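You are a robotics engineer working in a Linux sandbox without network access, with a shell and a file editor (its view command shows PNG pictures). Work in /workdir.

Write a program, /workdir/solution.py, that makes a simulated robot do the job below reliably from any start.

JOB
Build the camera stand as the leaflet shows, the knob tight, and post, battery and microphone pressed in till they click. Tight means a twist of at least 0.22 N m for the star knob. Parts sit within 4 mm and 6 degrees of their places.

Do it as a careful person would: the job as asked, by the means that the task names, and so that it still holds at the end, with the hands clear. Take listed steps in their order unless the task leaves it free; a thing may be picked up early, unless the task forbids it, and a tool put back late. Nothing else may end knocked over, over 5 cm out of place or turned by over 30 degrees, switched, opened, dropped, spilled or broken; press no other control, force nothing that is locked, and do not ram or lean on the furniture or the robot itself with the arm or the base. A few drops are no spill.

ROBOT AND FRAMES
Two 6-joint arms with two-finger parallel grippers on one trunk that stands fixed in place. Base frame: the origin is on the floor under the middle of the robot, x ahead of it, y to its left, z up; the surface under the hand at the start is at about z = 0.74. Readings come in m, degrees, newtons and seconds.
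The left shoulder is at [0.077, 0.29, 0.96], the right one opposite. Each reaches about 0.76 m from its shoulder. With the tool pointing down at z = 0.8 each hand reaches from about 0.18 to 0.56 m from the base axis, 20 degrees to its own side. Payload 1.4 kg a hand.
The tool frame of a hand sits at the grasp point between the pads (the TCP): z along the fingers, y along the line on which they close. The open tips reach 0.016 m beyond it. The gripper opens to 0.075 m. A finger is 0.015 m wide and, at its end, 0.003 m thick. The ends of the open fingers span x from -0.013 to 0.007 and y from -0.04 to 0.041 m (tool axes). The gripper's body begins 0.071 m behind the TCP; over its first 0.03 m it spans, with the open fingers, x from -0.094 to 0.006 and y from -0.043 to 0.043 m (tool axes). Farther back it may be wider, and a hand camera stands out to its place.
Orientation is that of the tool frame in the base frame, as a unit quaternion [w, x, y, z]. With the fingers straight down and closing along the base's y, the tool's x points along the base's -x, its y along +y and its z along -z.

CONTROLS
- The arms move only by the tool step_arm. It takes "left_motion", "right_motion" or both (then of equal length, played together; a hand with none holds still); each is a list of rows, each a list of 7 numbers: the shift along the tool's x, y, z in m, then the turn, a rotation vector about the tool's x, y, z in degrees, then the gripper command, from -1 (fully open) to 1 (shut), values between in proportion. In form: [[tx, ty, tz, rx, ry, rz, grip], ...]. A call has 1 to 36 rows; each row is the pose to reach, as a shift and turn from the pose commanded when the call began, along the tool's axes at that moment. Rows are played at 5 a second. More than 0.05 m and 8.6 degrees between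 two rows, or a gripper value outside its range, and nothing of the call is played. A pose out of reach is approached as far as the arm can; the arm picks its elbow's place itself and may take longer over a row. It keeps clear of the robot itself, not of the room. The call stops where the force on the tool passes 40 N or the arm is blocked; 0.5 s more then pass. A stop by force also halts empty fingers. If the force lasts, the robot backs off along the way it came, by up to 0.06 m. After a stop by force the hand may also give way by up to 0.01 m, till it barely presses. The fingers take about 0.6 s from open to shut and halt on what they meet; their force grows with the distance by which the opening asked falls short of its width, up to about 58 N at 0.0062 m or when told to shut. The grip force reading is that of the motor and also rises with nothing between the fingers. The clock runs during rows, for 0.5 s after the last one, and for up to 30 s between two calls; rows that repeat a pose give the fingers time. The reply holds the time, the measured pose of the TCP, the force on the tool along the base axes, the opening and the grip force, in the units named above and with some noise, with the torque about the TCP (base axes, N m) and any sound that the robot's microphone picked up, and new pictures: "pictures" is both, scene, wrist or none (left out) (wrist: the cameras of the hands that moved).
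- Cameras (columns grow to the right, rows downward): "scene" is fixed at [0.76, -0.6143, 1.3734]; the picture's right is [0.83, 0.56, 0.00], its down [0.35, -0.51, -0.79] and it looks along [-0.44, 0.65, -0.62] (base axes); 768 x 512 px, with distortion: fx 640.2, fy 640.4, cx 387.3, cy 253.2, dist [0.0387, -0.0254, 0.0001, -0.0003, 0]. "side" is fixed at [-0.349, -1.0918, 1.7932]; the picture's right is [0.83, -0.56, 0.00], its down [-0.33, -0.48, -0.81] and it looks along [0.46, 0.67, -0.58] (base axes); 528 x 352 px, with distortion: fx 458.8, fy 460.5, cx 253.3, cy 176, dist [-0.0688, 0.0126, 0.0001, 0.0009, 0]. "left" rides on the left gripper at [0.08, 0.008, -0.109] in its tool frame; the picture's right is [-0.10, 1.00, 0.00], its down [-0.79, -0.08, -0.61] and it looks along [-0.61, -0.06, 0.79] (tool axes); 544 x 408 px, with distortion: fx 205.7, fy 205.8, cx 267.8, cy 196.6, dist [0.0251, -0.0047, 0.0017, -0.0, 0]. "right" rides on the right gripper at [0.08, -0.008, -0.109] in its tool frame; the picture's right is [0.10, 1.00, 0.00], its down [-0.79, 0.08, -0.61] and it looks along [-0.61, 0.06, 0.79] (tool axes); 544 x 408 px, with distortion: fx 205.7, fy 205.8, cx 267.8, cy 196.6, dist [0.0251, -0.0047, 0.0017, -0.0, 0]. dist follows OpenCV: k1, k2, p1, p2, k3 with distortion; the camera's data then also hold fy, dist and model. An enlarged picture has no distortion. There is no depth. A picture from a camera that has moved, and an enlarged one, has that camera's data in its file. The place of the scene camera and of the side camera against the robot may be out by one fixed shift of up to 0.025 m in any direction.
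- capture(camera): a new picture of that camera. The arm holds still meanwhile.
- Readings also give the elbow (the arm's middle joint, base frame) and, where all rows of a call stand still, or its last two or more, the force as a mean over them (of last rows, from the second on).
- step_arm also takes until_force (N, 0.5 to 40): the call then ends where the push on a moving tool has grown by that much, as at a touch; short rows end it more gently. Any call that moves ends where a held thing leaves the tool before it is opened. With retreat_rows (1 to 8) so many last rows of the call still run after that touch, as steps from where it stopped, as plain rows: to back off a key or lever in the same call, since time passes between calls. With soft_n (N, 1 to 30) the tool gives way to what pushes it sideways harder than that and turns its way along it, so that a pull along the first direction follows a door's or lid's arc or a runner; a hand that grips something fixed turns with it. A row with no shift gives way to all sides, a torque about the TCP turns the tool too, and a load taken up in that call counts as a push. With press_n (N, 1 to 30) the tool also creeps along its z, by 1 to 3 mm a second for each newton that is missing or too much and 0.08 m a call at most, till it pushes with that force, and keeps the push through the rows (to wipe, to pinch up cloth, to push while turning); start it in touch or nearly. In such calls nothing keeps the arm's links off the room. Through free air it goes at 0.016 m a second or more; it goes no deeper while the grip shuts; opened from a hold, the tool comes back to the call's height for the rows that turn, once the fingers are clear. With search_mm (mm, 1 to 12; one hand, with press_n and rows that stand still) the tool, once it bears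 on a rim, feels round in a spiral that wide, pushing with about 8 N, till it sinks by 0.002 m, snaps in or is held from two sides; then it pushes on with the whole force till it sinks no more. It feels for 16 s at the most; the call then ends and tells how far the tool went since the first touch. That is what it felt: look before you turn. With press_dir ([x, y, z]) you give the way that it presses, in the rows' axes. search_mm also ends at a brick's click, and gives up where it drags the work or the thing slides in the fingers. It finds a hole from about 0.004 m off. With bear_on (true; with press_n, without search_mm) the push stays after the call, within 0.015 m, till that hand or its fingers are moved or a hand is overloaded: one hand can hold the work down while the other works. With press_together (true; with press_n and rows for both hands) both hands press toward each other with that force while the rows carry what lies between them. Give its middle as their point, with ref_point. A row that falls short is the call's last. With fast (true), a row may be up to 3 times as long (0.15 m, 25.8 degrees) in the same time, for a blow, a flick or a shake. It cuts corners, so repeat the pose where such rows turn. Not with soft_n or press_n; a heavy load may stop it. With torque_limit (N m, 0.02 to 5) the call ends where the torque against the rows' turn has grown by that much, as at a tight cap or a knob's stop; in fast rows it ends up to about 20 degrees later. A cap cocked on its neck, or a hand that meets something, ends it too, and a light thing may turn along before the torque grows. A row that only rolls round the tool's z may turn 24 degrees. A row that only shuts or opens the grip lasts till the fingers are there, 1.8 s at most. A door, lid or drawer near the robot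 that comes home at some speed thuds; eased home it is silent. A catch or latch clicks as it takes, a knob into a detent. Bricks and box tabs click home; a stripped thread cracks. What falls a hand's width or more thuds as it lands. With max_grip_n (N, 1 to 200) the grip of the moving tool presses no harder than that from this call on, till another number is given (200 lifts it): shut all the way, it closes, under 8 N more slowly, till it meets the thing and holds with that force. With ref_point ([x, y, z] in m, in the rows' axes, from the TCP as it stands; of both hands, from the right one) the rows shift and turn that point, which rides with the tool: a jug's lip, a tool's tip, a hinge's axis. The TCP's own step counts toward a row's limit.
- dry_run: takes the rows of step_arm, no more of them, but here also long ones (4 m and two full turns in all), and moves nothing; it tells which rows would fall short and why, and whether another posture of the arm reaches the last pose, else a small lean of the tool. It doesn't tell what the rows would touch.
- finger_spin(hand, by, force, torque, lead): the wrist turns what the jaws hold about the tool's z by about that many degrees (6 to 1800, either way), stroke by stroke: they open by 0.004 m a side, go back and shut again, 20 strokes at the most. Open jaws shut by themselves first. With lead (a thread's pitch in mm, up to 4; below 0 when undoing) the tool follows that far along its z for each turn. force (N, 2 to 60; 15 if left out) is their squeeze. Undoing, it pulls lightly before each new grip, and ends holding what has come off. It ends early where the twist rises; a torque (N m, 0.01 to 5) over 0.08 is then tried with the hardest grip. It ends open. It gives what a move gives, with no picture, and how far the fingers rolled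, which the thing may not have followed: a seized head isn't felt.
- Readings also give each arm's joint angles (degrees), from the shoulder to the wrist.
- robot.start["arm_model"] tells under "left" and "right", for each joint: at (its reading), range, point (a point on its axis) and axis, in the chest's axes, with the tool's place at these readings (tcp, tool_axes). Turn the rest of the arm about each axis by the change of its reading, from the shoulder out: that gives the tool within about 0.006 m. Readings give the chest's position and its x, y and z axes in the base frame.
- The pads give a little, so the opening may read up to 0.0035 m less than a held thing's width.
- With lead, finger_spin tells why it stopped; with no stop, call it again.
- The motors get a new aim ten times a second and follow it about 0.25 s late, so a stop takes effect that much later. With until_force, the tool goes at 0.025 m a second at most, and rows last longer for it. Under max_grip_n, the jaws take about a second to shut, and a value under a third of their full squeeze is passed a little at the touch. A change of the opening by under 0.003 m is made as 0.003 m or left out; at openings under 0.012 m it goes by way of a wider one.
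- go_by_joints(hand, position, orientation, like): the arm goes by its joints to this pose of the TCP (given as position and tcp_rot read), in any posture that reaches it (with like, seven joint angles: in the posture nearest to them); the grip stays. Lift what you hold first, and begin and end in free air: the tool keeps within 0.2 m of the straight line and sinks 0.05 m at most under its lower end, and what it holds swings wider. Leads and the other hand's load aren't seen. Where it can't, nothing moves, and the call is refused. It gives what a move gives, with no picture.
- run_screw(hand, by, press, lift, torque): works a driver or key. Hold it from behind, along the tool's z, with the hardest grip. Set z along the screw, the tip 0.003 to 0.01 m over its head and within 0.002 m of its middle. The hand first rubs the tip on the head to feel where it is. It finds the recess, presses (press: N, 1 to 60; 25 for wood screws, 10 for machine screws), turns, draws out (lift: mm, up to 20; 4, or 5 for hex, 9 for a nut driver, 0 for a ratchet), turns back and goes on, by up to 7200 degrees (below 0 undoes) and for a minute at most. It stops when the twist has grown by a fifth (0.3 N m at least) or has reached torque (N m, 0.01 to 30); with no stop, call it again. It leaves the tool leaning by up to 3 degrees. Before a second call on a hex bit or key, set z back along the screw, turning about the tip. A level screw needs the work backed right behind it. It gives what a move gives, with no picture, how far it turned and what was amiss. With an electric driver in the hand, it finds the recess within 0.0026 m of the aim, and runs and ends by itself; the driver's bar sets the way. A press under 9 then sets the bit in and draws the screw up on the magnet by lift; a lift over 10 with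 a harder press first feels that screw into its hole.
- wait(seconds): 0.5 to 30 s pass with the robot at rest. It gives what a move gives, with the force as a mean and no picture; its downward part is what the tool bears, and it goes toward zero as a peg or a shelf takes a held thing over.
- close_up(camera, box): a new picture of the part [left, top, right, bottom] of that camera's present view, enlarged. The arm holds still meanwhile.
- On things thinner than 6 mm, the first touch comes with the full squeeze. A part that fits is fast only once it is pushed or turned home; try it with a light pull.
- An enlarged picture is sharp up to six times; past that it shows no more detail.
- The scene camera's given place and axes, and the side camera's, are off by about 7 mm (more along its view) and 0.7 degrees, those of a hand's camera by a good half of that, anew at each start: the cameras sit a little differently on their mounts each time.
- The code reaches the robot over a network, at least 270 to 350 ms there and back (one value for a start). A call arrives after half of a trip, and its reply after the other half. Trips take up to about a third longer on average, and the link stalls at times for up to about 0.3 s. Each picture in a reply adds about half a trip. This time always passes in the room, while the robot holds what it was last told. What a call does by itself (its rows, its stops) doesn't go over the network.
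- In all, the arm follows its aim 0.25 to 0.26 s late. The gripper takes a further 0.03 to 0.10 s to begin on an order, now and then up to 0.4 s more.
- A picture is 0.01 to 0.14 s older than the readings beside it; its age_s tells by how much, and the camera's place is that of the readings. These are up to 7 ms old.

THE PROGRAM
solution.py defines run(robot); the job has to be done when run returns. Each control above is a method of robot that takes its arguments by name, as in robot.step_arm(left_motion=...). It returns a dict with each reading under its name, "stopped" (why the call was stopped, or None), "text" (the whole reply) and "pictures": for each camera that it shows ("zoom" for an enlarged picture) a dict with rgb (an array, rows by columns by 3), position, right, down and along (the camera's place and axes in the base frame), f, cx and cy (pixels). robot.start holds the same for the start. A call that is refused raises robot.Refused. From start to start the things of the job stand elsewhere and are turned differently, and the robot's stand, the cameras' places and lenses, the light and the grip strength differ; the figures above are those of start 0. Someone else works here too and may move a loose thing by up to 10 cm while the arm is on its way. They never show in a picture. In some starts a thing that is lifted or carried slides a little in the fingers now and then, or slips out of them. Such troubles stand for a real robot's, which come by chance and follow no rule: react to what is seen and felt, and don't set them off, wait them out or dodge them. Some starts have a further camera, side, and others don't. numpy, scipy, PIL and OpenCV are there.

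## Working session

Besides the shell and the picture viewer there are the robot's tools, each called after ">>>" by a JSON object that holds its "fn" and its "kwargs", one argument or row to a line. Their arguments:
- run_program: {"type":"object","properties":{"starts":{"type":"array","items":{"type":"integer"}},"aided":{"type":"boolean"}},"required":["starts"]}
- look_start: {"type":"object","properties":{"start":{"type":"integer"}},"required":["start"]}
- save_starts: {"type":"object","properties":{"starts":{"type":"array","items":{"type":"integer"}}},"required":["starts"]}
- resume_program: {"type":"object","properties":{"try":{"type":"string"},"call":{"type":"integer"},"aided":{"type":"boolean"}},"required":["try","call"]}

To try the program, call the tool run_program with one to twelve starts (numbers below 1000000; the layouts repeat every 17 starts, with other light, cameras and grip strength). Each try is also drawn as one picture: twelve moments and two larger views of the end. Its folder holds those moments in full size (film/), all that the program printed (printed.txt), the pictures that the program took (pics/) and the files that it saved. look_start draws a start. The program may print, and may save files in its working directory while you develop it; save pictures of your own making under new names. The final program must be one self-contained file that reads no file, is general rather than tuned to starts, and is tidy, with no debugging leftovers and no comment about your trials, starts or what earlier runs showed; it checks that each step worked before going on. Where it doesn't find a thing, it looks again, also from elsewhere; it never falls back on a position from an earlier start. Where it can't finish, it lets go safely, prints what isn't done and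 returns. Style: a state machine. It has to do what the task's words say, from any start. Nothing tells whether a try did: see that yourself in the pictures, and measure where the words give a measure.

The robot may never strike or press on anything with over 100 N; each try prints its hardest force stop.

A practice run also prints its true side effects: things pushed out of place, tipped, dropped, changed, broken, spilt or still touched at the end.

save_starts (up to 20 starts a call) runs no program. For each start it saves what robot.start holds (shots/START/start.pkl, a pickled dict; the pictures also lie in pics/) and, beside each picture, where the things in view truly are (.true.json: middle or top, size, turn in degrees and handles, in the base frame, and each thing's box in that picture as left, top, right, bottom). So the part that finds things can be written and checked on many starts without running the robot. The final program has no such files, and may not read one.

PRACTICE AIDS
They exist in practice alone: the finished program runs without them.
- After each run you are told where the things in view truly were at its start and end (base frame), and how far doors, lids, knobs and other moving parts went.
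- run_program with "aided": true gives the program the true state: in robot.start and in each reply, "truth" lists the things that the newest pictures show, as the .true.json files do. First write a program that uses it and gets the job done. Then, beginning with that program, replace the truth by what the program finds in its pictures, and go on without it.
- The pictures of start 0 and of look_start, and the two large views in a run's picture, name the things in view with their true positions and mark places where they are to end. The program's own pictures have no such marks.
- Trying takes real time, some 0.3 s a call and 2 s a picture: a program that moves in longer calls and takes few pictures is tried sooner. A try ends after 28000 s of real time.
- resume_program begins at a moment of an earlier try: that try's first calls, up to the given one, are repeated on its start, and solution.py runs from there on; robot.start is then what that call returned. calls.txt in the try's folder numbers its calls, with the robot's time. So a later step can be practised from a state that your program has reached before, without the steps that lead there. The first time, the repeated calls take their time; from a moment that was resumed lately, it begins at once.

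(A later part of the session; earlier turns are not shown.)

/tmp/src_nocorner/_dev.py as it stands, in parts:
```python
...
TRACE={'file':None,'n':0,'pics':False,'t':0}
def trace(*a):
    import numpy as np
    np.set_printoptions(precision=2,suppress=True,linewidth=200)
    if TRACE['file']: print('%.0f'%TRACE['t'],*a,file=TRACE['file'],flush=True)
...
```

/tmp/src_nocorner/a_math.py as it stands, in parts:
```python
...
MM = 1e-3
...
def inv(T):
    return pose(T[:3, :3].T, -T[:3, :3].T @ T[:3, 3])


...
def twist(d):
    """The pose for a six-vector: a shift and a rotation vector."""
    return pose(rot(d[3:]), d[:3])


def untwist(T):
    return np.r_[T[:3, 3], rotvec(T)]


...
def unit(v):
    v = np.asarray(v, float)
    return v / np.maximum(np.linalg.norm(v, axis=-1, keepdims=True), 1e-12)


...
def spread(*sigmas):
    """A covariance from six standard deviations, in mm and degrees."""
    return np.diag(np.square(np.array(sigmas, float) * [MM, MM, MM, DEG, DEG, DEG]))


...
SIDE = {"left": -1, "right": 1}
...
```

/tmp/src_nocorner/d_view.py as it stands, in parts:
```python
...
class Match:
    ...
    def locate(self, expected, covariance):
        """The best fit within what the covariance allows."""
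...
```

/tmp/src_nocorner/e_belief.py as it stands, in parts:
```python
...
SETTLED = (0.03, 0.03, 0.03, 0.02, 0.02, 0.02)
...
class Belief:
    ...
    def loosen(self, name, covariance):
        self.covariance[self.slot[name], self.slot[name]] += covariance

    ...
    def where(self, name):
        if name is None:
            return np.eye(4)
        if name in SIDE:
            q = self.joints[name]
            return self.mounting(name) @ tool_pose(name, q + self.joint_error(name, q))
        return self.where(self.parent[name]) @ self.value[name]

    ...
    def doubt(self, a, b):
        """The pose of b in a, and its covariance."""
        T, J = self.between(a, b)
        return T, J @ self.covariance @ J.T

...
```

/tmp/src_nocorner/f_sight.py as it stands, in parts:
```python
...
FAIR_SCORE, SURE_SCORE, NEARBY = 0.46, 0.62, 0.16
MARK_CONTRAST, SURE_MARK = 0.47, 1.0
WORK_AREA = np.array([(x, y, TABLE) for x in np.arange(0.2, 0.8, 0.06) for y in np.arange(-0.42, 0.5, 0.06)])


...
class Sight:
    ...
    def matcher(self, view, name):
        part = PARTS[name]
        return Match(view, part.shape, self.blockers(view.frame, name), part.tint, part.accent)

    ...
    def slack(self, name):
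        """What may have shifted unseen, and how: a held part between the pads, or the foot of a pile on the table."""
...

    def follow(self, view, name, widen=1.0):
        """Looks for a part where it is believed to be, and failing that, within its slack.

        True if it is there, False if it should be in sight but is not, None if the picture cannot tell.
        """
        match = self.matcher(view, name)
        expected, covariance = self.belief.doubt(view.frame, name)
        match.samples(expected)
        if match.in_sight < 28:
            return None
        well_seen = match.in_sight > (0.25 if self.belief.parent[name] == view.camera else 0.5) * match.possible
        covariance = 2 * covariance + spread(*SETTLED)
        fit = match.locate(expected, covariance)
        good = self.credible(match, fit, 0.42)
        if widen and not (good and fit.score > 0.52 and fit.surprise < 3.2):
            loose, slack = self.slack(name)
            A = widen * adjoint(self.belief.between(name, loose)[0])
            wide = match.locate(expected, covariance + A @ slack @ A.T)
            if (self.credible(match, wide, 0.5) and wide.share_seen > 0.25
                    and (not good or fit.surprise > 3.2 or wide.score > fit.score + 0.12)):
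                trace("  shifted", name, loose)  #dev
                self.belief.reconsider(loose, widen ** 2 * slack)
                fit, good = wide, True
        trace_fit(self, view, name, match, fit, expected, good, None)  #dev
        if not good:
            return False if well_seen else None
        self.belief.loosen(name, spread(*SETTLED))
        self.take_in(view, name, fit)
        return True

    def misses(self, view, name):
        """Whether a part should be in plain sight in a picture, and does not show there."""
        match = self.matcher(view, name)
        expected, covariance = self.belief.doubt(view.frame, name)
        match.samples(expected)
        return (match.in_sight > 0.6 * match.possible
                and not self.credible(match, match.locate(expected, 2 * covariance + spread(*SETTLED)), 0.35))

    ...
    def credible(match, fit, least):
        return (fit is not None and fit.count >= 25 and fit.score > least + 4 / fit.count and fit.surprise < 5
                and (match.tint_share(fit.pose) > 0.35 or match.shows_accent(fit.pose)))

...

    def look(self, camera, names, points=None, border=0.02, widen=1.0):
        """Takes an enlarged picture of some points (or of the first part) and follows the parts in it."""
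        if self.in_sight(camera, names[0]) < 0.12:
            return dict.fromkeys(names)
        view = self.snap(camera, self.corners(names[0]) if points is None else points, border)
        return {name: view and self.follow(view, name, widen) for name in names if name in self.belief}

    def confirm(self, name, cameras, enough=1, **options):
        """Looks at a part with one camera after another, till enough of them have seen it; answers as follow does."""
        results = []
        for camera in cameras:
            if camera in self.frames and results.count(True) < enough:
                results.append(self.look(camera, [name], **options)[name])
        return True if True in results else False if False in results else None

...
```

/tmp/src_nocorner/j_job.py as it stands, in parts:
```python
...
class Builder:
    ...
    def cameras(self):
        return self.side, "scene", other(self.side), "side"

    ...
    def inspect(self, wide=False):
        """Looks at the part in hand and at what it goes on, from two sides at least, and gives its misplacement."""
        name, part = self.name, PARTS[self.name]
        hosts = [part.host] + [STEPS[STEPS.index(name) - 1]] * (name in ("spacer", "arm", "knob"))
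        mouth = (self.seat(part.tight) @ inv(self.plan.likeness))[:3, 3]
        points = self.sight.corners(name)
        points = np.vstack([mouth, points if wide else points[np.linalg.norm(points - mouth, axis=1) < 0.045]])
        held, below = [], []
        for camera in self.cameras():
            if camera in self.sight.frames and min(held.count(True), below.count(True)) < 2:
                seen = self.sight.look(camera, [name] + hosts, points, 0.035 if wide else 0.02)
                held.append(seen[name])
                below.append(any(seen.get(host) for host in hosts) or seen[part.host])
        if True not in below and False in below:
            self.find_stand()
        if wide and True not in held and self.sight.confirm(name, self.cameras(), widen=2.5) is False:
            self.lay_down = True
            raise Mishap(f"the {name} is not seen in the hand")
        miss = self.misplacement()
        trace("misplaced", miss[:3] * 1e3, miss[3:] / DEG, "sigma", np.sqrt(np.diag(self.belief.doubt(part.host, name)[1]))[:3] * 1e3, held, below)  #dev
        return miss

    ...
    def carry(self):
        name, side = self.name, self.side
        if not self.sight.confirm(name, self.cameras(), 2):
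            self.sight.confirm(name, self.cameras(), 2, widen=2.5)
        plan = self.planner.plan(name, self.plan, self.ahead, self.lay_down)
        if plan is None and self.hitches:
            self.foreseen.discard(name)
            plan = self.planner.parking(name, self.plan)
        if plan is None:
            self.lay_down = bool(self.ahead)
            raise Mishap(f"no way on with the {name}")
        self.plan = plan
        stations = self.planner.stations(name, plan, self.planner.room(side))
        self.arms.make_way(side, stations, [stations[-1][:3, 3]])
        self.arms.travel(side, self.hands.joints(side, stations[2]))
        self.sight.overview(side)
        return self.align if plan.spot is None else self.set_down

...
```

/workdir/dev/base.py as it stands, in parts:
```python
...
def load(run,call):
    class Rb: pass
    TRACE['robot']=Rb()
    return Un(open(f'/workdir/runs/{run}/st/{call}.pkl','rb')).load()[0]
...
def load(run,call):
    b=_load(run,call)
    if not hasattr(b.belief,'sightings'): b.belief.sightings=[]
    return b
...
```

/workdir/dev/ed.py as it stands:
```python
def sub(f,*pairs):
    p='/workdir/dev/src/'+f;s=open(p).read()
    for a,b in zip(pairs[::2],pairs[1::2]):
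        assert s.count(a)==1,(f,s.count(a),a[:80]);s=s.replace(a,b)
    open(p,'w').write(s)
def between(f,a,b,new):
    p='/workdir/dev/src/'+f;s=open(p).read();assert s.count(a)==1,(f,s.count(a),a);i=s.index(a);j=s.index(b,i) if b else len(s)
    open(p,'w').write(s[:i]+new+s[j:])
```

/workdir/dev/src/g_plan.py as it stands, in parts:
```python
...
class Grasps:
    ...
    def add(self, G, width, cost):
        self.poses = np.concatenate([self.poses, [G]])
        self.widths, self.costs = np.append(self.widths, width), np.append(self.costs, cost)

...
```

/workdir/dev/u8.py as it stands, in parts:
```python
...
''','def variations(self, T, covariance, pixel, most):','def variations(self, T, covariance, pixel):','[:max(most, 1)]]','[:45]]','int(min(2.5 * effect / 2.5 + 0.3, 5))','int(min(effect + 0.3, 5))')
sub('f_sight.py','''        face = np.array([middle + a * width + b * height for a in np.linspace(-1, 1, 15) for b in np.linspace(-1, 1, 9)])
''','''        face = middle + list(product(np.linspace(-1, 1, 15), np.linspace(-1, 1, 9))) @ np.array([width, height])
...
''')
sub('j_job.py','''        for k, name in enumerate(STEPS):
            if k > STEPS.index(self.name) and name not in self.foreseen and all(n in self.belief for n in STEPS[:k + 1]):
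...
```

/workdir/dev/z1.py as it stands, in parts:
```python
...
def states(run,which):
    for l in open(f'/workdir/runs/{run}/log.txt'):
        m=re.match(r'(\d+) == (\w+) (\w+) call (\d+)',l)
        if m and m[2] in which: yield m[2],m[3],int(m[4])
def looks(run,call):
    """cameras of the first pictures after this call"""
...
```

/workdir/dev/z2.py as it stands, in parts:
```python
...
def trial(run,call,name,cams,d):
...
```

```bash
cd /workdir/dev; cat > e1.py <<'E'
from ed import *
sub('f_sight.py',
'''MARK_CONTRAST, SURE_MARK = 0.47, 1.0
''','''MARK_CONTRAST, SURE_MARK = 0.47, 1.0
SLIDES = np.array([7, 14, 21, 28]) * MM
''',
'''    def misses(self, view, name):''','''    def catch_slide(self, view, name):
        """Seeks a held part lower down between the pads, where its long edges would look much the same."""
        belief, match = self.belief, self.matcher(view, name)
        down, across = -belief.where(name)[2, :3], belief.value[name][1, :3]
        down = np.r_[unit(down - (down @ across) * across), 0, 0, 0]
        expected, covariance = belief.doubt(view.frame, name)
        leeway = np.outer(down, down) * (2.5 * MM) ** 2
        covariance = 2 * covariance + leeway + spread(*SETTLED)
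        here = match.locate(expected, covariance)
        if here is None or here.score > 0.75:
            return
        fits = [match.locate(expected @ twist(slide * down), covariance) for slide in SLIDES]
        scores = [fit.score if self.credible(match, fit, 0.5) and fit.count > 0.6 * here.count else 0 for fit in fits]
        trace("  slides", view.camera, name, round(here.score, 2), np.array(scores))  #dev
        if max(scores) > here.score + 0.12:
            trace("  slid", name, SLIDES[np.argmax(scores)] * 1e3)  #dev
            belief.value[name] = belief.value[name] @ twist(SLIDES[np.argmax(scores)] * down)
            belief.loosen(name, 2 * leeway + self.slack(name)[1] / 16)

    def misses(self, view, name):''',
'''    def look(self, camera, names, points=None, border=0.02, widen=1.0):''','''    def look(self, camera, names, points=None, border=0.02, widen=1.0, carried=False):''',
'''        return {name: view and self.follow(view, name, widen)''','''        if view and carried:
            self.catch_slide(view, names[0])
        return {name: view and self.follow(view, name, widen)''')
sub('j_job.py',
'''points, 0.035 if wide else 0.02)''','''points, 0.035 if wide else 0.02, carried=wide)''',
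'''        if not self.sight.confirm(name, self.cameras(), 2):
            self.sight.confirm(name, self.cameras(), 2, widen=2.5)''','''        if not self.sight.confirm(name, self.cameras(), 2, border=0.03, carried=True):
            self.sight.confirm(name, self.cameras(), 2, widen=2.5)''')
E
PYTHONPATH=. python3 e1.py
(OMP_NUM_THREADS=1 timeout 560 python3 z2.py all 036_start119 036_start121 036_start123 036_start125 > o1.txt 2>&1 &) ; OMP_NUM_THREADS=1 timeout 560 python3 z2.py all 036_start122 036_start126 036_start128 036_start130 > o2.txt 2>&1; sleep 15; cat o1.txt o2.txt | sort -k3,3
```

```text
036_start119 129 arm [3.2 2.9 3.2 1.4 1.6]
036_start121 139 arm [0.7 0.2 0.2 0.2 0.1]
036_start122 144 arm [0.5 0.1 0.2 0.  0. ]
036_start123 176 arm [0.6 0.2 0.3 0.4 0. ]
036_start125 152 arm [0.7 0.3 0.3 0.2 0.2]
036_start126 145 arm [0.4 1.6 3.5 0.  0. ]
036_start128 201 arm [1.1 0.2 0.4 1.  0. ]
036_start130 162 arm [0.7 0.1 0.2 0.4 0.1]
036_start119 363 battery [0.5 0.3 0.2 0.6 0.4]
036_start121 360 battery [0.8 0.7 0.7 0.7 0.7]
036_start122 344 battery [ 0.3  0.4  2.   0.  38. ]
036_start123 442 battery [0.7 0.2 0.3 0.2 0. ]
036_start125 363 battery [0.8 0.1 0.  0.4 0.4]
036_start126 401 battery [1.  0.4 0.6 0.8 0.2]
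036_start128 431 battery [0.4 0.2 0.3 0.2 0.2]
036_start130 441 battery [0.  0.1 0.2 0.2 0. ]
036_start119 329 camera [0.5 0.1 0.1 0.1 0. ]
036_start121 320 camera [0.4 0.1 0.2 0.2 0.2]
036_start122 312 camera [2.2 2.8 2.2 0.2 0.1]
036_start123 402 camera [0.7 0.5 0.4 0.3 0.4]
036_start125 329 camera [1.4 1.1 1.2 0.1 0. ]
036_start126 370 camera [0.3 0.1 0.2 0.2 0.1]
036_start128 395 camera [0.8 0.1 0.7 1.  0.1]
036_start130 384 camera [0.5 0.2 0.1 0.  0. ]
036_start119 177 knob [0.6 0.2 0.3 0.2 0.2]
036_start121 171 knob [0.4 0.2 0.3 0.1 0. ]
036_start122 175 knob [0.4 0.3 0.5 0.1 0.1]
036_start123 230 knob [1.4 0.3 0.1 0.1 0. ]
036_start125 183 knob [0.8 0.2 0.  0.  0.1]
036_start126 200 knob [0.4 0.2 0.3 0.1 0. ]
036_start128 258 knob [0.5 0.2 0.2 0.1 0.1]
036_start130 192 knob [1.3 0.2 0.4 0.2 0.2]
036_start119 68 lamp [0.5 0.8 8.9 0.1 0.1]
036_start121 81 lamp [0.6 0.9 0.1 0.  0. ]
036_start122 81 lamp [0.6 0.1 0.  0.  0.1]
036_start123 89 lamp [3.5 6.2 3.  4.8 1.1]
036_start125 91 lamp [3.1 5.5 3.7 4.9 1.3]
036_start126 75 lamp [0.8 0.1 0.3 0.3 0.3]
036_start128 114 lamp [0.6 0.2 0.3 0.2 0. ]
036_start130 76 lamp [0.5 1.  0.6 1.1 0.8]
036_start119 404 microphone [0.3 0.6 1.7 1.6 0. ]
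036_start121 391 microphone [0.4 0.7 0.  0.7 0.4]
036_start122 374 microphone [0.3 0.1 0.  0.  0.1]
036_start123 474 microphone [0.6 0.1 0.2 0.1 0.1]
036_start125 396 microphone [0.4 0.1 0.2 0.  0. ]
036_start126 433 microphone [0.4 0.1 0.2 0.2 0.1]
036_start128 47 microphone [1.1 0.6 0.7 0.3 0. ]
036_start130 473 microphone [0.9 1.7 0.6 0.6 0.5]
036_start119 37 post [3.2 1.3 3.  2.2 1.8]
036_start121 43 post [3.2 9.3 1.  0.1 0.1]
036_start122 41 post [ 0.6  2.7 14.6  1.9  1. ]
036_start123 44 post [ 1.2 10.4 10.4  1.6  0.1]
036_start125 56 post [0.9 5.2 1.7 0.2 0.1]
036_start126 38 post [2.9 1.3 1.1 1.3 0.8]
036_start128 77 post [0.7 6.4 8.8 0.  0.1]
036_start130 43 post [2.3 0.2 1.1 1.2 1. ]
036_start119 99 spacer [0.7 0.3 0.4 0.1 0. ]
036_start121 110 spacer [1.  0.3 0.5 0.2 0.1]
036_start122 114 spacer [0.6 0.2 0.3 0.  0. ]
036_start123 144 spacer [0.7 0.3 0.5 0.1 0.1]
036_start125 122 spacer [0.7 0.2 0.3 0.2 0. ]
036_start126 113 spacer [ 0.5  0.2  0.2  0.1 26. ]
036_start128 168 spacer [0.3 0.4 0.6 0.5 0.3]
036_start130 132 spacer [ 0.2  1.   0.1 20.5  1. ]
```

```bash
cd /workdir/dev; sed -i 's/if here is None or here.score > 0.75:/if here is None:/' src/f_sight.py; cat > z3.py <<'E'
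from z2 import *
import io
for run in sys.argv[1:]:
    seen=set()
    for st,name,call in states(run,('carry',)):
        if name in seen: continue
        seen.add(name)
        try:
            b=load(run,call);cams=looks(run,call)[:2]
            if b.name!=name or len(cams)<2: continue
            up=unit(b.belief.where(b.side)[2,:3]*[1,0,1])
            for a in ((0,6,10,14) if name=='post' else (0,)):
                TRACE['file']=f=io.StringIO();TRACE['pics']=False
                trial(run,call,name,cams,np.r_[up*a*MM,0,0,0])
                for l in f.getvalue().split('\n'):
                    if 'slides' in l: print(run,call,a,l.replace('[','').replace(']',''),flush=True)
        except Exception as e: continue
E
R=$(ls ../runs | grep -E "^(028|029|036)_"); A=$(echo "$R" | awk 'NR%2'); B=$(echo "$R" | awk 'NR%2==0'); (OMP_NUM_THREADS=1 timeout 560 python3 z3.py $A > o1.txt 2>&1 &) ; OMP_NUM_THREADS=1 timeout 560 python3 z3.py $B > o2.txt 2>&1; sleep 15; cat o1.txt o2.txt | python3 -c "
import sys,numpy as np
np.set_printoptions(precision=2,suppress=True,linewidth=200)
d={}
for l in sys.stdin:
    p=l.split();a=int(p[2]);cam='hand' if p[5] in('left','right') else p[5];n=p[6];h=float(p[7]);s=np.array(p[8:],float)
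    d.setdefault((n,a,cam),[]).append(s.max()-h)
    if a==0 and s.max()-h>0.03: print(l.strip())
for k in sorted(d): print(k,len(d[k]),np.percentile(d[k],[0,10,25,50,75,90,100]))
"
```

```text
028_start85 330 0 0   slides scene camera 0.5 0.86 0.   0.   0.
028_start85 361 0 0   slides right battery 0.72 0.72 0.81 0.   0.
028_start87 119 0 0   slides right spacer 0.82 0.85 0.88 0.   0.
028_start91 99 0 0   slides left spacer 0.68 0.68 0.74 0.   0.
028_start91 160 0 0   slides left knob 0.6 0.62 0.65 0.   0.
028_start93 200 0 0   slides left knob 0.55 0.64 0.65 0.   0.
029_start100 214 0 0   slides left knob 0.6 0.67 0.7  0.   0.
029_start102 156 0 0   slides scene arm 0.76 0.8 0.  0.  0.
029_start102 374 0 0   slides right battery 0.75 0.75 0.82 0.   0.
029_start106 408 0 0   slides scene camera 0.35 0.67 0.63 0.   0.
029_start95 45 0 0   slides left post 0.48 0.66 0.   0.   0.
029_start98 155 0 0   slides left spacer 0.66 0.75 0.75 0.   0.
029_start98 370 0 0   slides scene camera 0.56 0.62 0.   0.   0.
029_start98 401 0 0   slides right battery 0.66 0.66 0.82 0.   0.
036_start119 37 0 0   slides left post 0.49 0.63 0.   0.   0.
036_start119 129 0 0   slides right arm 0.79 0.84 0.84 0.   0.
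036_start121 391 0 0   slides left microphone 0.44 0.78 0.65 0.   0.
036_start123 230 0 0   slides right knob 0.54 0.65 0.61 0.   0.
036_start123 402 0 0   slides scene camera 0.4 0.61 0.   0.   0.
036_start125 152 0 0   slides scene arm 0.74 0.77 0.57 0.   0.
036_start129 37 0 0   slides left post 0.55 0.   0.66 0.69 0.69
028_start86 37 0 0   slides left post 0.43 0.   0.   0.66 0.68
028_start86 356 0 0   slides scene camera 0.43 0.54 0.   0.   0.
028_start86 435 0 0   slides left battery 0.72 0.71 0.92 0.   0.
028_start94 134 0 0   slides left spacer 0.79 0.79 0.85 0.   0.
029_start101 158 0 0   slides scene knob 0.63 0.68 0.   0.   0.
029_start103 400 0 0   slides left battery 0.71 0.72 0.92 0.   0.
029_start89 409 0 0   slides right camera 0.58 0.63 0.   0.   0.
029_start97 388 0 0   slides right battery 0.72 0.73 0.87 0.   0.
029_start99 82 0 0   slides scene lamp 0.51 0.51 0.55 0.   0.
029_start99 348 0 0   slides right camera 0.61 0.65 0.54 0.   0.
036_start120 126 0 0   slides left spacer 0.79 0.85 0.85 0.54 0.
036_start120 371 0 0   slides left battery 0.74 0.94 0.94 0.   0.
036_start122 144 0 0   slides scene arm 0.64 0.67 0.53 0.   0.
036_start124 187 0 0   slides right arm 0.84 0.87 0.88 0.86 0.
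036_start124 223 0 0   slides scene knob 0.64 0.67 0.67 0.   0.
036_start128 168 0 0   slides left spacer 0.74 0.84 0.84 0.   0.
('arm', 0, 'hand') 37 [-0.24 -0.01 -0.01  0.    0.    0.    0.05]
('arm', 0, 'scene') 33 [-0.37  0.    0.    0.01  0.01  0.02  0.04]
('battery', 0, 'hand') 38 [-0.84 -0.01  0.    0.    0.01  0.15  0.21]
('battery', 0, 'scene') 30 [-0.84 -0.05 -0.01 -0.01  0.    0.01  0.02]
('camera', 0, 'hand') 37 [-0.55 -0.07 -0.01  0.    0.01  0.02  0.05]
('camera', 0, 'scene') 33 [-0.69 -0.51 -0.01 -0.01  0.01  0.1   0.36]
('knob', 0, 'hand') 41 [-0.06  0.    0.    0.    0.01  0.01  0.11]
('knob', 0, 'scene') 24 [-0.04 -0.03 -0.01  0.    0.    0.02  0.05]
('knob', 0, 'side') 1 [-0.18 -0.18 -0.18 -0.18 -0.18 -0.18 -0.18]
('lamp', 0, 'hand') 37 [-0.68 -0.57 -0.5  -0.34  0.    0.01  0.02]
('lamp', 0, 'scene') 33 [-0.5  -0.38 -0.01  0.    0.    0.    0.04]
('microphone', 0, 'hand') 39 [-0.46 -0.03 -0.01  0.    0.    0.01  0.34]
('microphone', 0, 'scene') 29 [-0.63 -0.01  0.    0.    0.    0.    0.02]
('microphone', 0, 'side') 1 [-0.03 -0.03 -0.03 -0.03 -0.03 -0.03 -0.03]
('post', 0, 'hand') 37 [-0.77 -0.16 -0.01  0.    0.    0.06  0.25]
('post', 0, 'scene') 35 [-0.43 -0.03 -0.01  0.    0.    0.01  0.01]
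('post', 6, 'hand') 37 [-0.49 -0.05 -0.02  0.    0.01  0.04  0.19]
('post', 6, 'scene') 35 [-0.43 -0.08 -0.01  0.    0.    0.01  0.37]
('post', 10, 'hand') 37 [-0.43 -0.01  0.    0.03  0.05  0.11  0.18]
('post', 10, 'scene') 34 [-0.43 -0.01  0.    0.01  0.04  0.16  0.4 ]
('post', 14, 'hand') 37 [-0.45 -0.01  0.01  0.05  0.1   0.11  0.14]
('post', 14, 'scene') 34 [-0.54 -0.1   0.    0.05  0.18  0.21  0.27]
('spacer', 0, 'hand') 36 [-0.01 -0.01  0.    0.    0.01  0.06  0.1 ]
('spacer', 0, 'scene') 34 [-0.4  -0.01  0.    0.    0.01  0.01  0.02]
```

```bash
cd /workdir/dev; cat > e1.py <<'E'
from ed import *
between('f_sight.py','        fits = [match.locate(expected @ twist(slide','    def misses','''        fits = [match.locate(expected @ twist(slide * down), covariance) for slide in SLIDES]
        fits = [fit for fit in fits if self.credible(match, fit, 0.5) and fit.count > 0.6 * here.count]
        trace("  slides", view.camera, name, round(here.score, 2), here.count, [(round(f.score, 2), f.count, round(untwist(inv(expected) @ f.pose) @ down * 1e3, 1)) for f in fits])  #dev
        best = max(fits, key=lambda fit: fit.score, default=here)
        if best.score > here.score + 0.12:
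            belief.value[name] = belief.value[name] @ twist(untwist(inv(expected) @ best.pose) @ down * down)
            belief.loosen(name, 2 * leeway + self.slack(name)[1] / 16)

''')
E
PYTHONPATH=. python3 e1.py; cat > z4.py <<'E'
from z2 import *
import io
for spec in sys.argv[1:]:
    run,call,a=spec.split(':');call=int(call)
    b=load(run,call);cams=looks(run,call)[:2];up=unit(b.belief.where(b.side)[2,:3]*[1,0,1])
    TRACE['file']=f=io.StringIO();TRACE['pics']=False
    trial(run,call,b.name,cams,np.r_[up*int(a)*MM,0,0,0])
    print(spec);print(f.getvalue().replace('np.float64',''),end='')
E
python3 z4.py 028_start86:435:0 029_start103:400:0 036_start120:371:0 029_start98:401:0 029_start95:45:0 036_start119:37:0 028_start85:330:0 036_start121:391:0 036_start121:43:9 036_start122:41:14 036_start123:44:10 036_start128:77:14 036_start129:37:0| cut -c1-170
```

```text
028_start86:435:0
0   slides left battery 0.72 111 [(0.71, 111, (-1.2)), (0.92, 113, (-0.6))]
0   fit 1 left battery OK  s0.93 n112 seen0.77 sur0.6 tint0.95 c0.00 [-1.1  0.1  0.2] [ 0.1 -0.6 -0.2] 
0   slides scene battery 0.85 106 [(0.8, 107, (2.1)), (0.72, 108, (4.1))]
0   fit 2 scene battery OK  s0.86 n106 seen0.60 sur1.8 tint0.78 c0.00 [ 0.  -1.3  0.2] [-0.1 -0.3 -0.1] 
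029_start103:400:0
0   slides left battery 0.71 114 [(0.72, 113, (-0.6)), (0.92, 115, (-0.0))]
0   fit 3 left battery OK  s0.92 n115 seen0.79 sur0.6 tint0.99 c0.00 [-1.3 -0.   0.2] [-0.1 -0.6 -0.2] 
0   slides scene battery 0.66 45 [(0.66, 45, (2.2)), (0.65, 46, (3.4))]
0   fit 4 scene battery OK  s0.66 n45 seen0.25 sur1.1 tint1.00 c0.00 [ 0.7 -0.2 -0.3] [-0.1  0.3 -0.2] 
036_start120:371:0
0   slides left battery 0.74 114 [(0.94, 115, (-0.8)), (0.94, 115, (-0.7))]
0   fit 5 left battery OK  s0.94 n115 seen0.79 sur0.6 tint0.97 c0.00 [-1.   0.2  0.1] [ 0.2 -0.5 -0.4] 
0   slides scene battery 0.73 30 [(0.73, 30, (2.7)), (0.73, 30, (4.5))]
0   fit 6 scene battery OK  s0.72 n29 seen0.16 sur1.1 tint1.00 c0.00 [ 0.7  0.3 -0.7] [ 0.3 -0.1  0.3] 
029_start98:401:0
0   slides right battery 0.66 97 [(0.66, 97, (-1.6)), (0.82, 98, (-0.7))]
0   fit 7 right battery OK  s0.81 n98 seen0.71 sur0.6 tint0.88 c0.00 [-0.3 -0.6  0.4] [ 0.2 -0.   0.2] 
0   slides scene battery 0.72 103 [(0.71, 103, (1.9))]
0   fit 8 scene battery OK  s0.72 n103 seen0.58 sur0.8 tint0.99 c0.00 [-0.7 -0.6 -0. ] [0.  0.3 0.1] 
029_start95:45:0
0   slides left post 0.48 179 [(0.66, 182, (0.5))]
0   fit 9 left post OK  s0.66 n172 seen0.52 sur0.6 tint0.57 c0.00 [0.6 0.3 1.8] [0.1 0.6 0.7] 
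0   slides scene post 0.83 226 [(0.84, 226, (1.2)), (0.7, 231, (4.4)), (0.55, 250, (16.6))]
0   fit 10 scene post OK  s0.81 n224 seen0.58 sur2.1 tint1.00 c0.00 [-0.8 -0.5 -0.5] [ 0.3 -0.8 -0. ] 
036_start119:37:0
0   slides left post 0.49 180 [(0.63, 188, (2.7))]
0   shifted post post
0   fit 11 left post OK  s0.63 n188 seen0.57 sur0.4 tint0.76 c0.00 [1.4 0.4 0.1] [-0.  -0.5 -0. ] 
0   slides scene post 0.83 223 [(0.83, 224, (-0.2)), (0.58, 240, (8.6))]
0   fit 12 scene post OK  s0.83 n224 seen0.57 sur1.7 tint1.00 c0.00 [-2.   0.3  0.6] [0.1 0.5 0.3] 
028_start85:330:0
0   slides right camera 0.64 354 [(0.65, 353, (0.6))]
0   fit 13 right camera OK  s0.64 n354 seen0.92 sur0.5 tint0.97 c0.00 [-0.2  0.2  0.5] [0.7 0.1 0.1] 
0   slides scene camera 0.5 31 [(0.86, 66, (2.4))]
0   fit 14 scene camera OK  s0.56 n31 seen0.07 sur3.8 tint1.00 c0.00 [ 2.9  0.9 14.7] [ 0.3 -1.3 -0.2] 
036_start121:391:0
0   slides left microphone 0.44 59 [(0.78, 73, (-0.8)), (0.65, 61, (-2.1))]
0   fit 15 left microphone BAD s0.44 n59 seen0.65 sur1.7 tint0.76 c0.00 [ 1.  -0.   0.2] [ 5.6  1.2 -1.5] 
0   slides scene microphone 0.72 139 [(0.72, 139, (1.4)), (0.72, 139, (1.6)), (0.72, 139, (1.8)), (0.74, 132, (2.0))]
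0   fit 16 scene microphone OK  s0.72 n139 seen0.74 sur0.4 tint0.83 c0.00 [ 0.6 -0.6 -1.3] [-0.1  0.3  0.8] 
036_start121:43:9
0   slides left post 0.73 135 [(0.74, 133, (6.9)), (0.74, 144, (10.0)), (0.74, 144, (10.0))]
0   fit 17 left post OK  s0.67 n128 seen0.48 sur0.5 tint0.72 c0.00 [-0.9 -0.1 -0.1] [-0.1 -0.4 -0.1] 
0   slides scene post 0.73 283 [(0.74, 283, (10.0)), (0.74, 283, (10.2)), (0.57, 285, (18.5)), (0.57, 286, (19.0))]
0   fit 18 scene post OK  s0.53 n275 seen0.71 sur1.0 tint0.92 c0.00 [ 0.4 -0.1 -1.8] [0.1 0.3 0.2] 
036_start122:41:14
0   slides left post 0.7 170 [(0.71, 239, (12.1)), (0.7, 200, (14.0)), (0.7, 200, (14.1))]
0   fit 19 left post OK  s0.58 n131 seen0.45 sur0.7 tint0.99 c0.00 [ 1.5 -0.1  0.6] [-0.5 -0.9  0.1] 
0   slides scene post 0.8 232 [(0.8, 232, (14.2)), (0.8, 232, (14.7)), (0.8, 232, (15.1)), (0.8, 232, (15.5))]
0   fit 20 scene post OK  s0.63 n188 seen0.49 sur1.2 tint0.99 c0.00 [-0.2 -0.5  0.4] [ 0.   1.  -0.4] 
036_start123:44:10
0   slides left post 0.77 105 [(0.82, 142, (10.1)), (0.83, 142, (10.1)), (0.83, 141, (10.2))]
0   fit 21 left post OK  s0.78 n105 seen0.42 sur0.7 tint0.84 c0.00 [ 0.9 -0.2  0.2] [0.1 0.7 0.3] 
0   slides scene post 0.65 309 [(0.66, 309, (11.4)), (0.66, 308, (11.8)), (0.66, 308, (12.1))]
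0   shifted post post
0   fit 22 scene post OK  s0.67 n309 seen0.80 sur2.7 tint0.69 c0.00 [ -0.8   0.1 -11.2] [ 0.5 -0.5 -0.2] 
036_start128:77:14
0   slides left post 0.75 152 [(0.77, 189, (13.8)), (0.78, 189, (13.9)), (0.78, 189, (13.9)), (0.77, 191, (13.9))]
0   fit 23 left post OK  s0.69 n145 seen0.54 sur2.3 tint0.88 c0.00 [-1.1 -0.5 -5.1] [-0.6  2.   0.1] 
0   slides scene post 0.71 233 [(0.72, 233, (9.0)), (0.74, 233, (9.2)), (0.75, 233, (9.4))]
0   shifted post post
0   fit 24 scene post OK  s0.78 n233 seen0.61 sur2.2 tint1.00 c0.00 [ 1.5 -0.3 -9.1] [ 0.8 -2.2 -0.9] 
036_start129:37:0
0   slides left post 0.55 194 [(0.66, 270, (22.5)), (0.69, 278, (25.1)), (0.69, 270, (26.7))]
0   fit 25 left post OK  s0.68 n274 seen0.83 sur1.0 tint0.85 c0.00 [-2.4 -0.8  0.8] [-0.2 -0.2 -0.1] 
0   slides scene post 0.79 264 [(0.79, 264, (1.4)), (0.57, 264, (14.6)), (0.55, 262, (22.1)), (0.54, 259, (28.1))]
0   fit 26 scene post OK  s0.79 n264 seen0.68 sur0.9 tint1.00 c0.00 [ 0.3  0.7 -0.5] [0.2 0.3 0.4] 
```

```bash
cd /workdir/dev; cat > e1.py <<'E'
from ed import *
between('f_sight.py','    def catch_slide','    def misses','''    def catch_slide(self, match, name, expected, covariance, fit):
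        """A fit that betters this one, with a held part lower down between the pads: long edges hide such a slide."""
        belief = self.belief
        down, across = -belief.where(name)[2, :3], belief.value[name][1, :3]
        down = np.r_[unit(down - (down @ across) * across), 0, 0, 0]
        leeway = np.outer(down, down) * (2.5 * MM) ** 2
        fits = [match.locate(expected @ twist(slide * down), covariance + leeway) for slide in SLIDES]
        best = max((f for f in fits if self.credible(match, f, 0.5) and f.count > 0.8 * fit.count),
                   key=lambda f: f.score, default=fit)
        slide = untwist(inv(expected) @ best.pose) @ down
        trace("  slides", match.view.camera, name, round(fit.score, 2), fit.count, round(best.score, 2), best.count, round(slide * 1e3, 1))  #dev
        if best.score < fit.score + 0.05 or slide < 4 * MM:
            return None
        belief.value[name] = belief.value[name] @ twist(slide * down)
        belief.loosen(name, leeway + self.slack(name)[1] / 4)
        return best

''')
sub('f_sight.py','SLIDES = np.array([7, 14, 21, 28]) * MM','SLIDES = np.array([6, 13, 20, 27]) * MM',
'''        if view and carried:
            self.catch_slide(view, names[0])
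        return {name: view and self.follow(view, name, widen)''','''        return {name: view and self.follow(view, name, widen, carried)''',
'''    def follow(self, view, name, widen=1.0):''','''    def follow(self, view, name, widen=1.0, carried=False):''',
'''        if widen and not (good and fit.score > 0.52''','''        slid = (carried and fit and self.belief.parent[name] in SIDE
                and self.catch_slide(match, name, expected, covariance, fit))
        if slid:
            fit, good = slid, True
        elif widen and not (good and fit.score > 0.52''')
E
PYTHONPATH=. python3 e1.py; sed -i "s/(0,6,10,14) if/(0,10,14) if/" z3.py
R=$(ls ../runs | grep -E "^(028|029|036)_"); A=$(echo "$R" | awk 'NR%2'); B=$(echo "$R" | awk 'NR%2==0'); (OMP_NUM_THREADS=1 timeout 560 python3 z3.py $A > o1.txt 2>&1 &) ; OMP_NUM_THREADS=1 timeout 560 python3 z3.py $B > o2.txt 2>&1; sleep 15; cat o1.txt o2.txt | wc -l; cat o1.txt o2.txt | awk '$3==0 && $10-$8>0.02 && $12>3.5'; echo; cat o1.txt o2.txt | awk '$3>0{k=$1" "$3; s[k]=s[k]" | "$6" "$8" "$10" "$12} END{for(k in s) print k,s[k]}' | sort -k2,2 -k1,1 | cut -c5-
```

```text
699
036_start119 68 0 0   slides scene lamp 0.54 187 0.56 184 5.9
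036_start119 404 0 0   slides right microphone 0.62 92 0.7 78 5.0
036_start129 37 0 0   slides left post 0.54 195 0.69 278 24.8
028_start86 37 0 0   slides left post 0.43 217 0.68 255 30.7
036_start122 374 0 0   slides left microphone 0.66 29 0.77 28 5.1
036_start124 187 0 0   slides right arm 0.83 125 0.88 127 7.0

start85 10  | left 0.61 0.7 7.1 | scene 0.78 0.78 3.2
start86 10  | left 0.44 0.44 -0.1 | scene 0.46 0.86 40.8
start87 10  | left 0.61 0.72 9.3 | scene 0.68 0.69 1.8
start88 10  | left 0.7 0.76 10.2 | scene 0.81 0.81 1.8
start89 10  | left 0.7 0.84 9.4 | scene 0.66 0.66 0.9
start90 10  | left 0.77 0.82 8.2 | scene 0.78 0.79 2.1
start91 10  | left 0.61 0.69 9.9 | scene 0.67 0.65 -0.4
start92 10  | left 0.75 0.73 10.5 | scene 0.7 0.82 6.4
start93 10  | left 0.7 0.79 9.7 | scene 0.72 0.72 1.6
start94 10  | left 0.75 0.78 8.3 | scene 0.57 0.71 6.6
start95 10  | left 0.58 0.63 11.5 | scene 0.75 0.78 1.6
start96 10  | right 0.64 0.72 8.7 | scene 0.8 0.81 1.7
start100 10  | left 0.61 0.72 10.7 | scene 0.88 0.88 -0.8
start101 10  | left 0.58 0.73 8.6 | scene 0.79 0.8 2.4
start102 10  | left 0.69 0.56 15.8 | scene 0.7 0.79 6.8
start103 10  | left 0.65 0.69 8.3 | right 0.55 0.62 4.2
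start104 10  | left 0.65 0.77 9.6 | scene 0.82 0.83 1.6
start105 10  | left 0.7 0.75 10.9 | scene 0.79 0.8 0.4
start106 10  | left 0.74 0.86 9.1 | scene 0.7 0.7 0.4
start89 10  | left 0.72 0.81 9.7 | scene 0.63 0.62 1.1
start95 10  | left 0.6 0.66 8.9 | scene 0.81 0.83 1.0
start97 10  | left 0.67 0.73 10.2 | scene 0.77 0.77 1.8
start98 10  | left 0.74 0.71 8.9 | scene 0.36 0.36 3.3
start99 10  | left 0.67 0.73 10.6 | scene 0.83 0.83 1.0
start119 10  | left 0.67 0.71 7.1 | scene 0.69 0.83 8.9
start120 10  | left 0.67 0.76 8.5 | scene 0.92 0.91 2.6
start121 10  | left 0.66 0.74 11.0 | scene 0.74 0.57 8.8
start122 10  | left 0.7 0.71 10.0 | scene 0.81 0.66 6.0
start123 10  | left 0.78 0.84 9.4 | scene 0.65 0.66 2.3
start124 10  | left 0.66 0.74 9.8 | scene 0.89 0.89 1.0
start125 10  | left 0.74 0.8 8.9 | scene 0.74 0.77 1.9
start126 10  | left 0.74 0.79 9.4 | scene 0.77 0.77 1.8
start127 10  | left 0.65 0.67 11.2 | scene 0.76 0.78 13.0
start128 10  | left 0.75 0.78 9.9 | scene 0.73 0.77 6.4
start129 10  | left 0.57 0.69 34.2 | scene 0.78 0.78 2.7
start130 10  | right 0.69 0.77 11.1 | scene 0.82 0.82 0.4
start85 14  | left 0.6 0.7 10.9 | scene 0.78 0.78 3.2
start86 14  | left 0.44 0.44 0.1 | scene 0.46 0.65 26.9
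start87 14  | left 0.58 0.72 13.2 | scene 0.68 0.69 1.8
start88 14  | left 0.65 0.76 14.3 | scene 0.81 0.81 1.5
start89 14  | left 0.7 0.84 13.3 | scene 0.66 0.66 1.0
start90 14  | left 0.69 0.82 12.3 | scene 0.78 0.79 2.1
start91 14  | left 0.61 0.69 13.6 | scene 0.67 0.65 -0.4
start92 14  | left 0.69 0.75 13.2 | scene 0.82 0.82 1.2
start93 14  | left 0.59 0.79 13.7 | scene 0.72 0.72 1.6
start94 14  | left 0.64 0.76 14.5 | scene 0.77 0.77 0.4
start95 14  | left 0.53 0.63 15.7 | scene 0.8 0.8 -0.4
start96 14  | right 0.61 0.71 12.4 | scene 0.8 0.81 1.7
start100 14  | left 0.53 0.72 14.7 | scene 0.88 0.88 -0.8
start101 14  | left 0.68 0.73 12.8 | scene 0.79 0.8 2.4
start102 14  | left 0.71 0.64 17.2 | scene 0.82 0.81 3.4
start103 14  | left 0.6 0.69 10.5 | right 0.54 0.54 -0.3
start104 14  | left 0.63 0.77 13.5 | scene 0.82 0.83 1.6
start105 14  | left 0.64 0.77 13.5 | scene 0.79 0.8 0.6
start106 14  | left 0.74 0.86 13.4 | scene 0.7 0.66 1.0
start89 14  | left 0.7 0.81 14.7 | scene 0.63 0.63 0.3
start95 14  | left 0.6 0.66 12.1 | scene 0.81 0.84 1.7
start97 14  | left 0.62 0.73 13.3 | scene 0.77 0.76 2.1
start98 14  | left 0.69 0.72 11.8 | scene 0.28 0.28 0.5
start99 14  | left 0.59 0.73 14.4 | scene 0.83 0.83 1.1
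start119 14  | left 0.66 0.71 11.4 | scene 0.66 0.83 8.8
start120 14  | left 0.67 0.76 12.6 | scene 0.92 0.91 2.6
start121 14  | left 0.62 0.74 11.9 | scene 0.74 0.74 3.4
start122 14  | left 0.58 0.71 14.0 | scene 0.81 0.66 6.0
start123 14  | left 0.77 0.83 14.2 | scene 0.66 0.66 1.5
start124 14  | left 0.6 0.74 13.9 | scene 0.89 0.89 1.0
start125 14  | left 0.72 0.8 13.0 | scene 0.74 0.77 1.8
start126 14  | left 0.71 0.79 9.4 | scene 0.74 0.77 5.3
start127 14  | left 0.62 0.67 15.1 | scene 0.54 0.8 18.0
start128 14  | left 0.69 0.78 13.9 | scene 0.77 0.77 0.2
start129 14  | left 0.5 0.59 32.7 | scene 0.6 0.79 7.7
start130 14  | right 0.64 0.77 15.2 | scene 0.82 0.82 0.4
```

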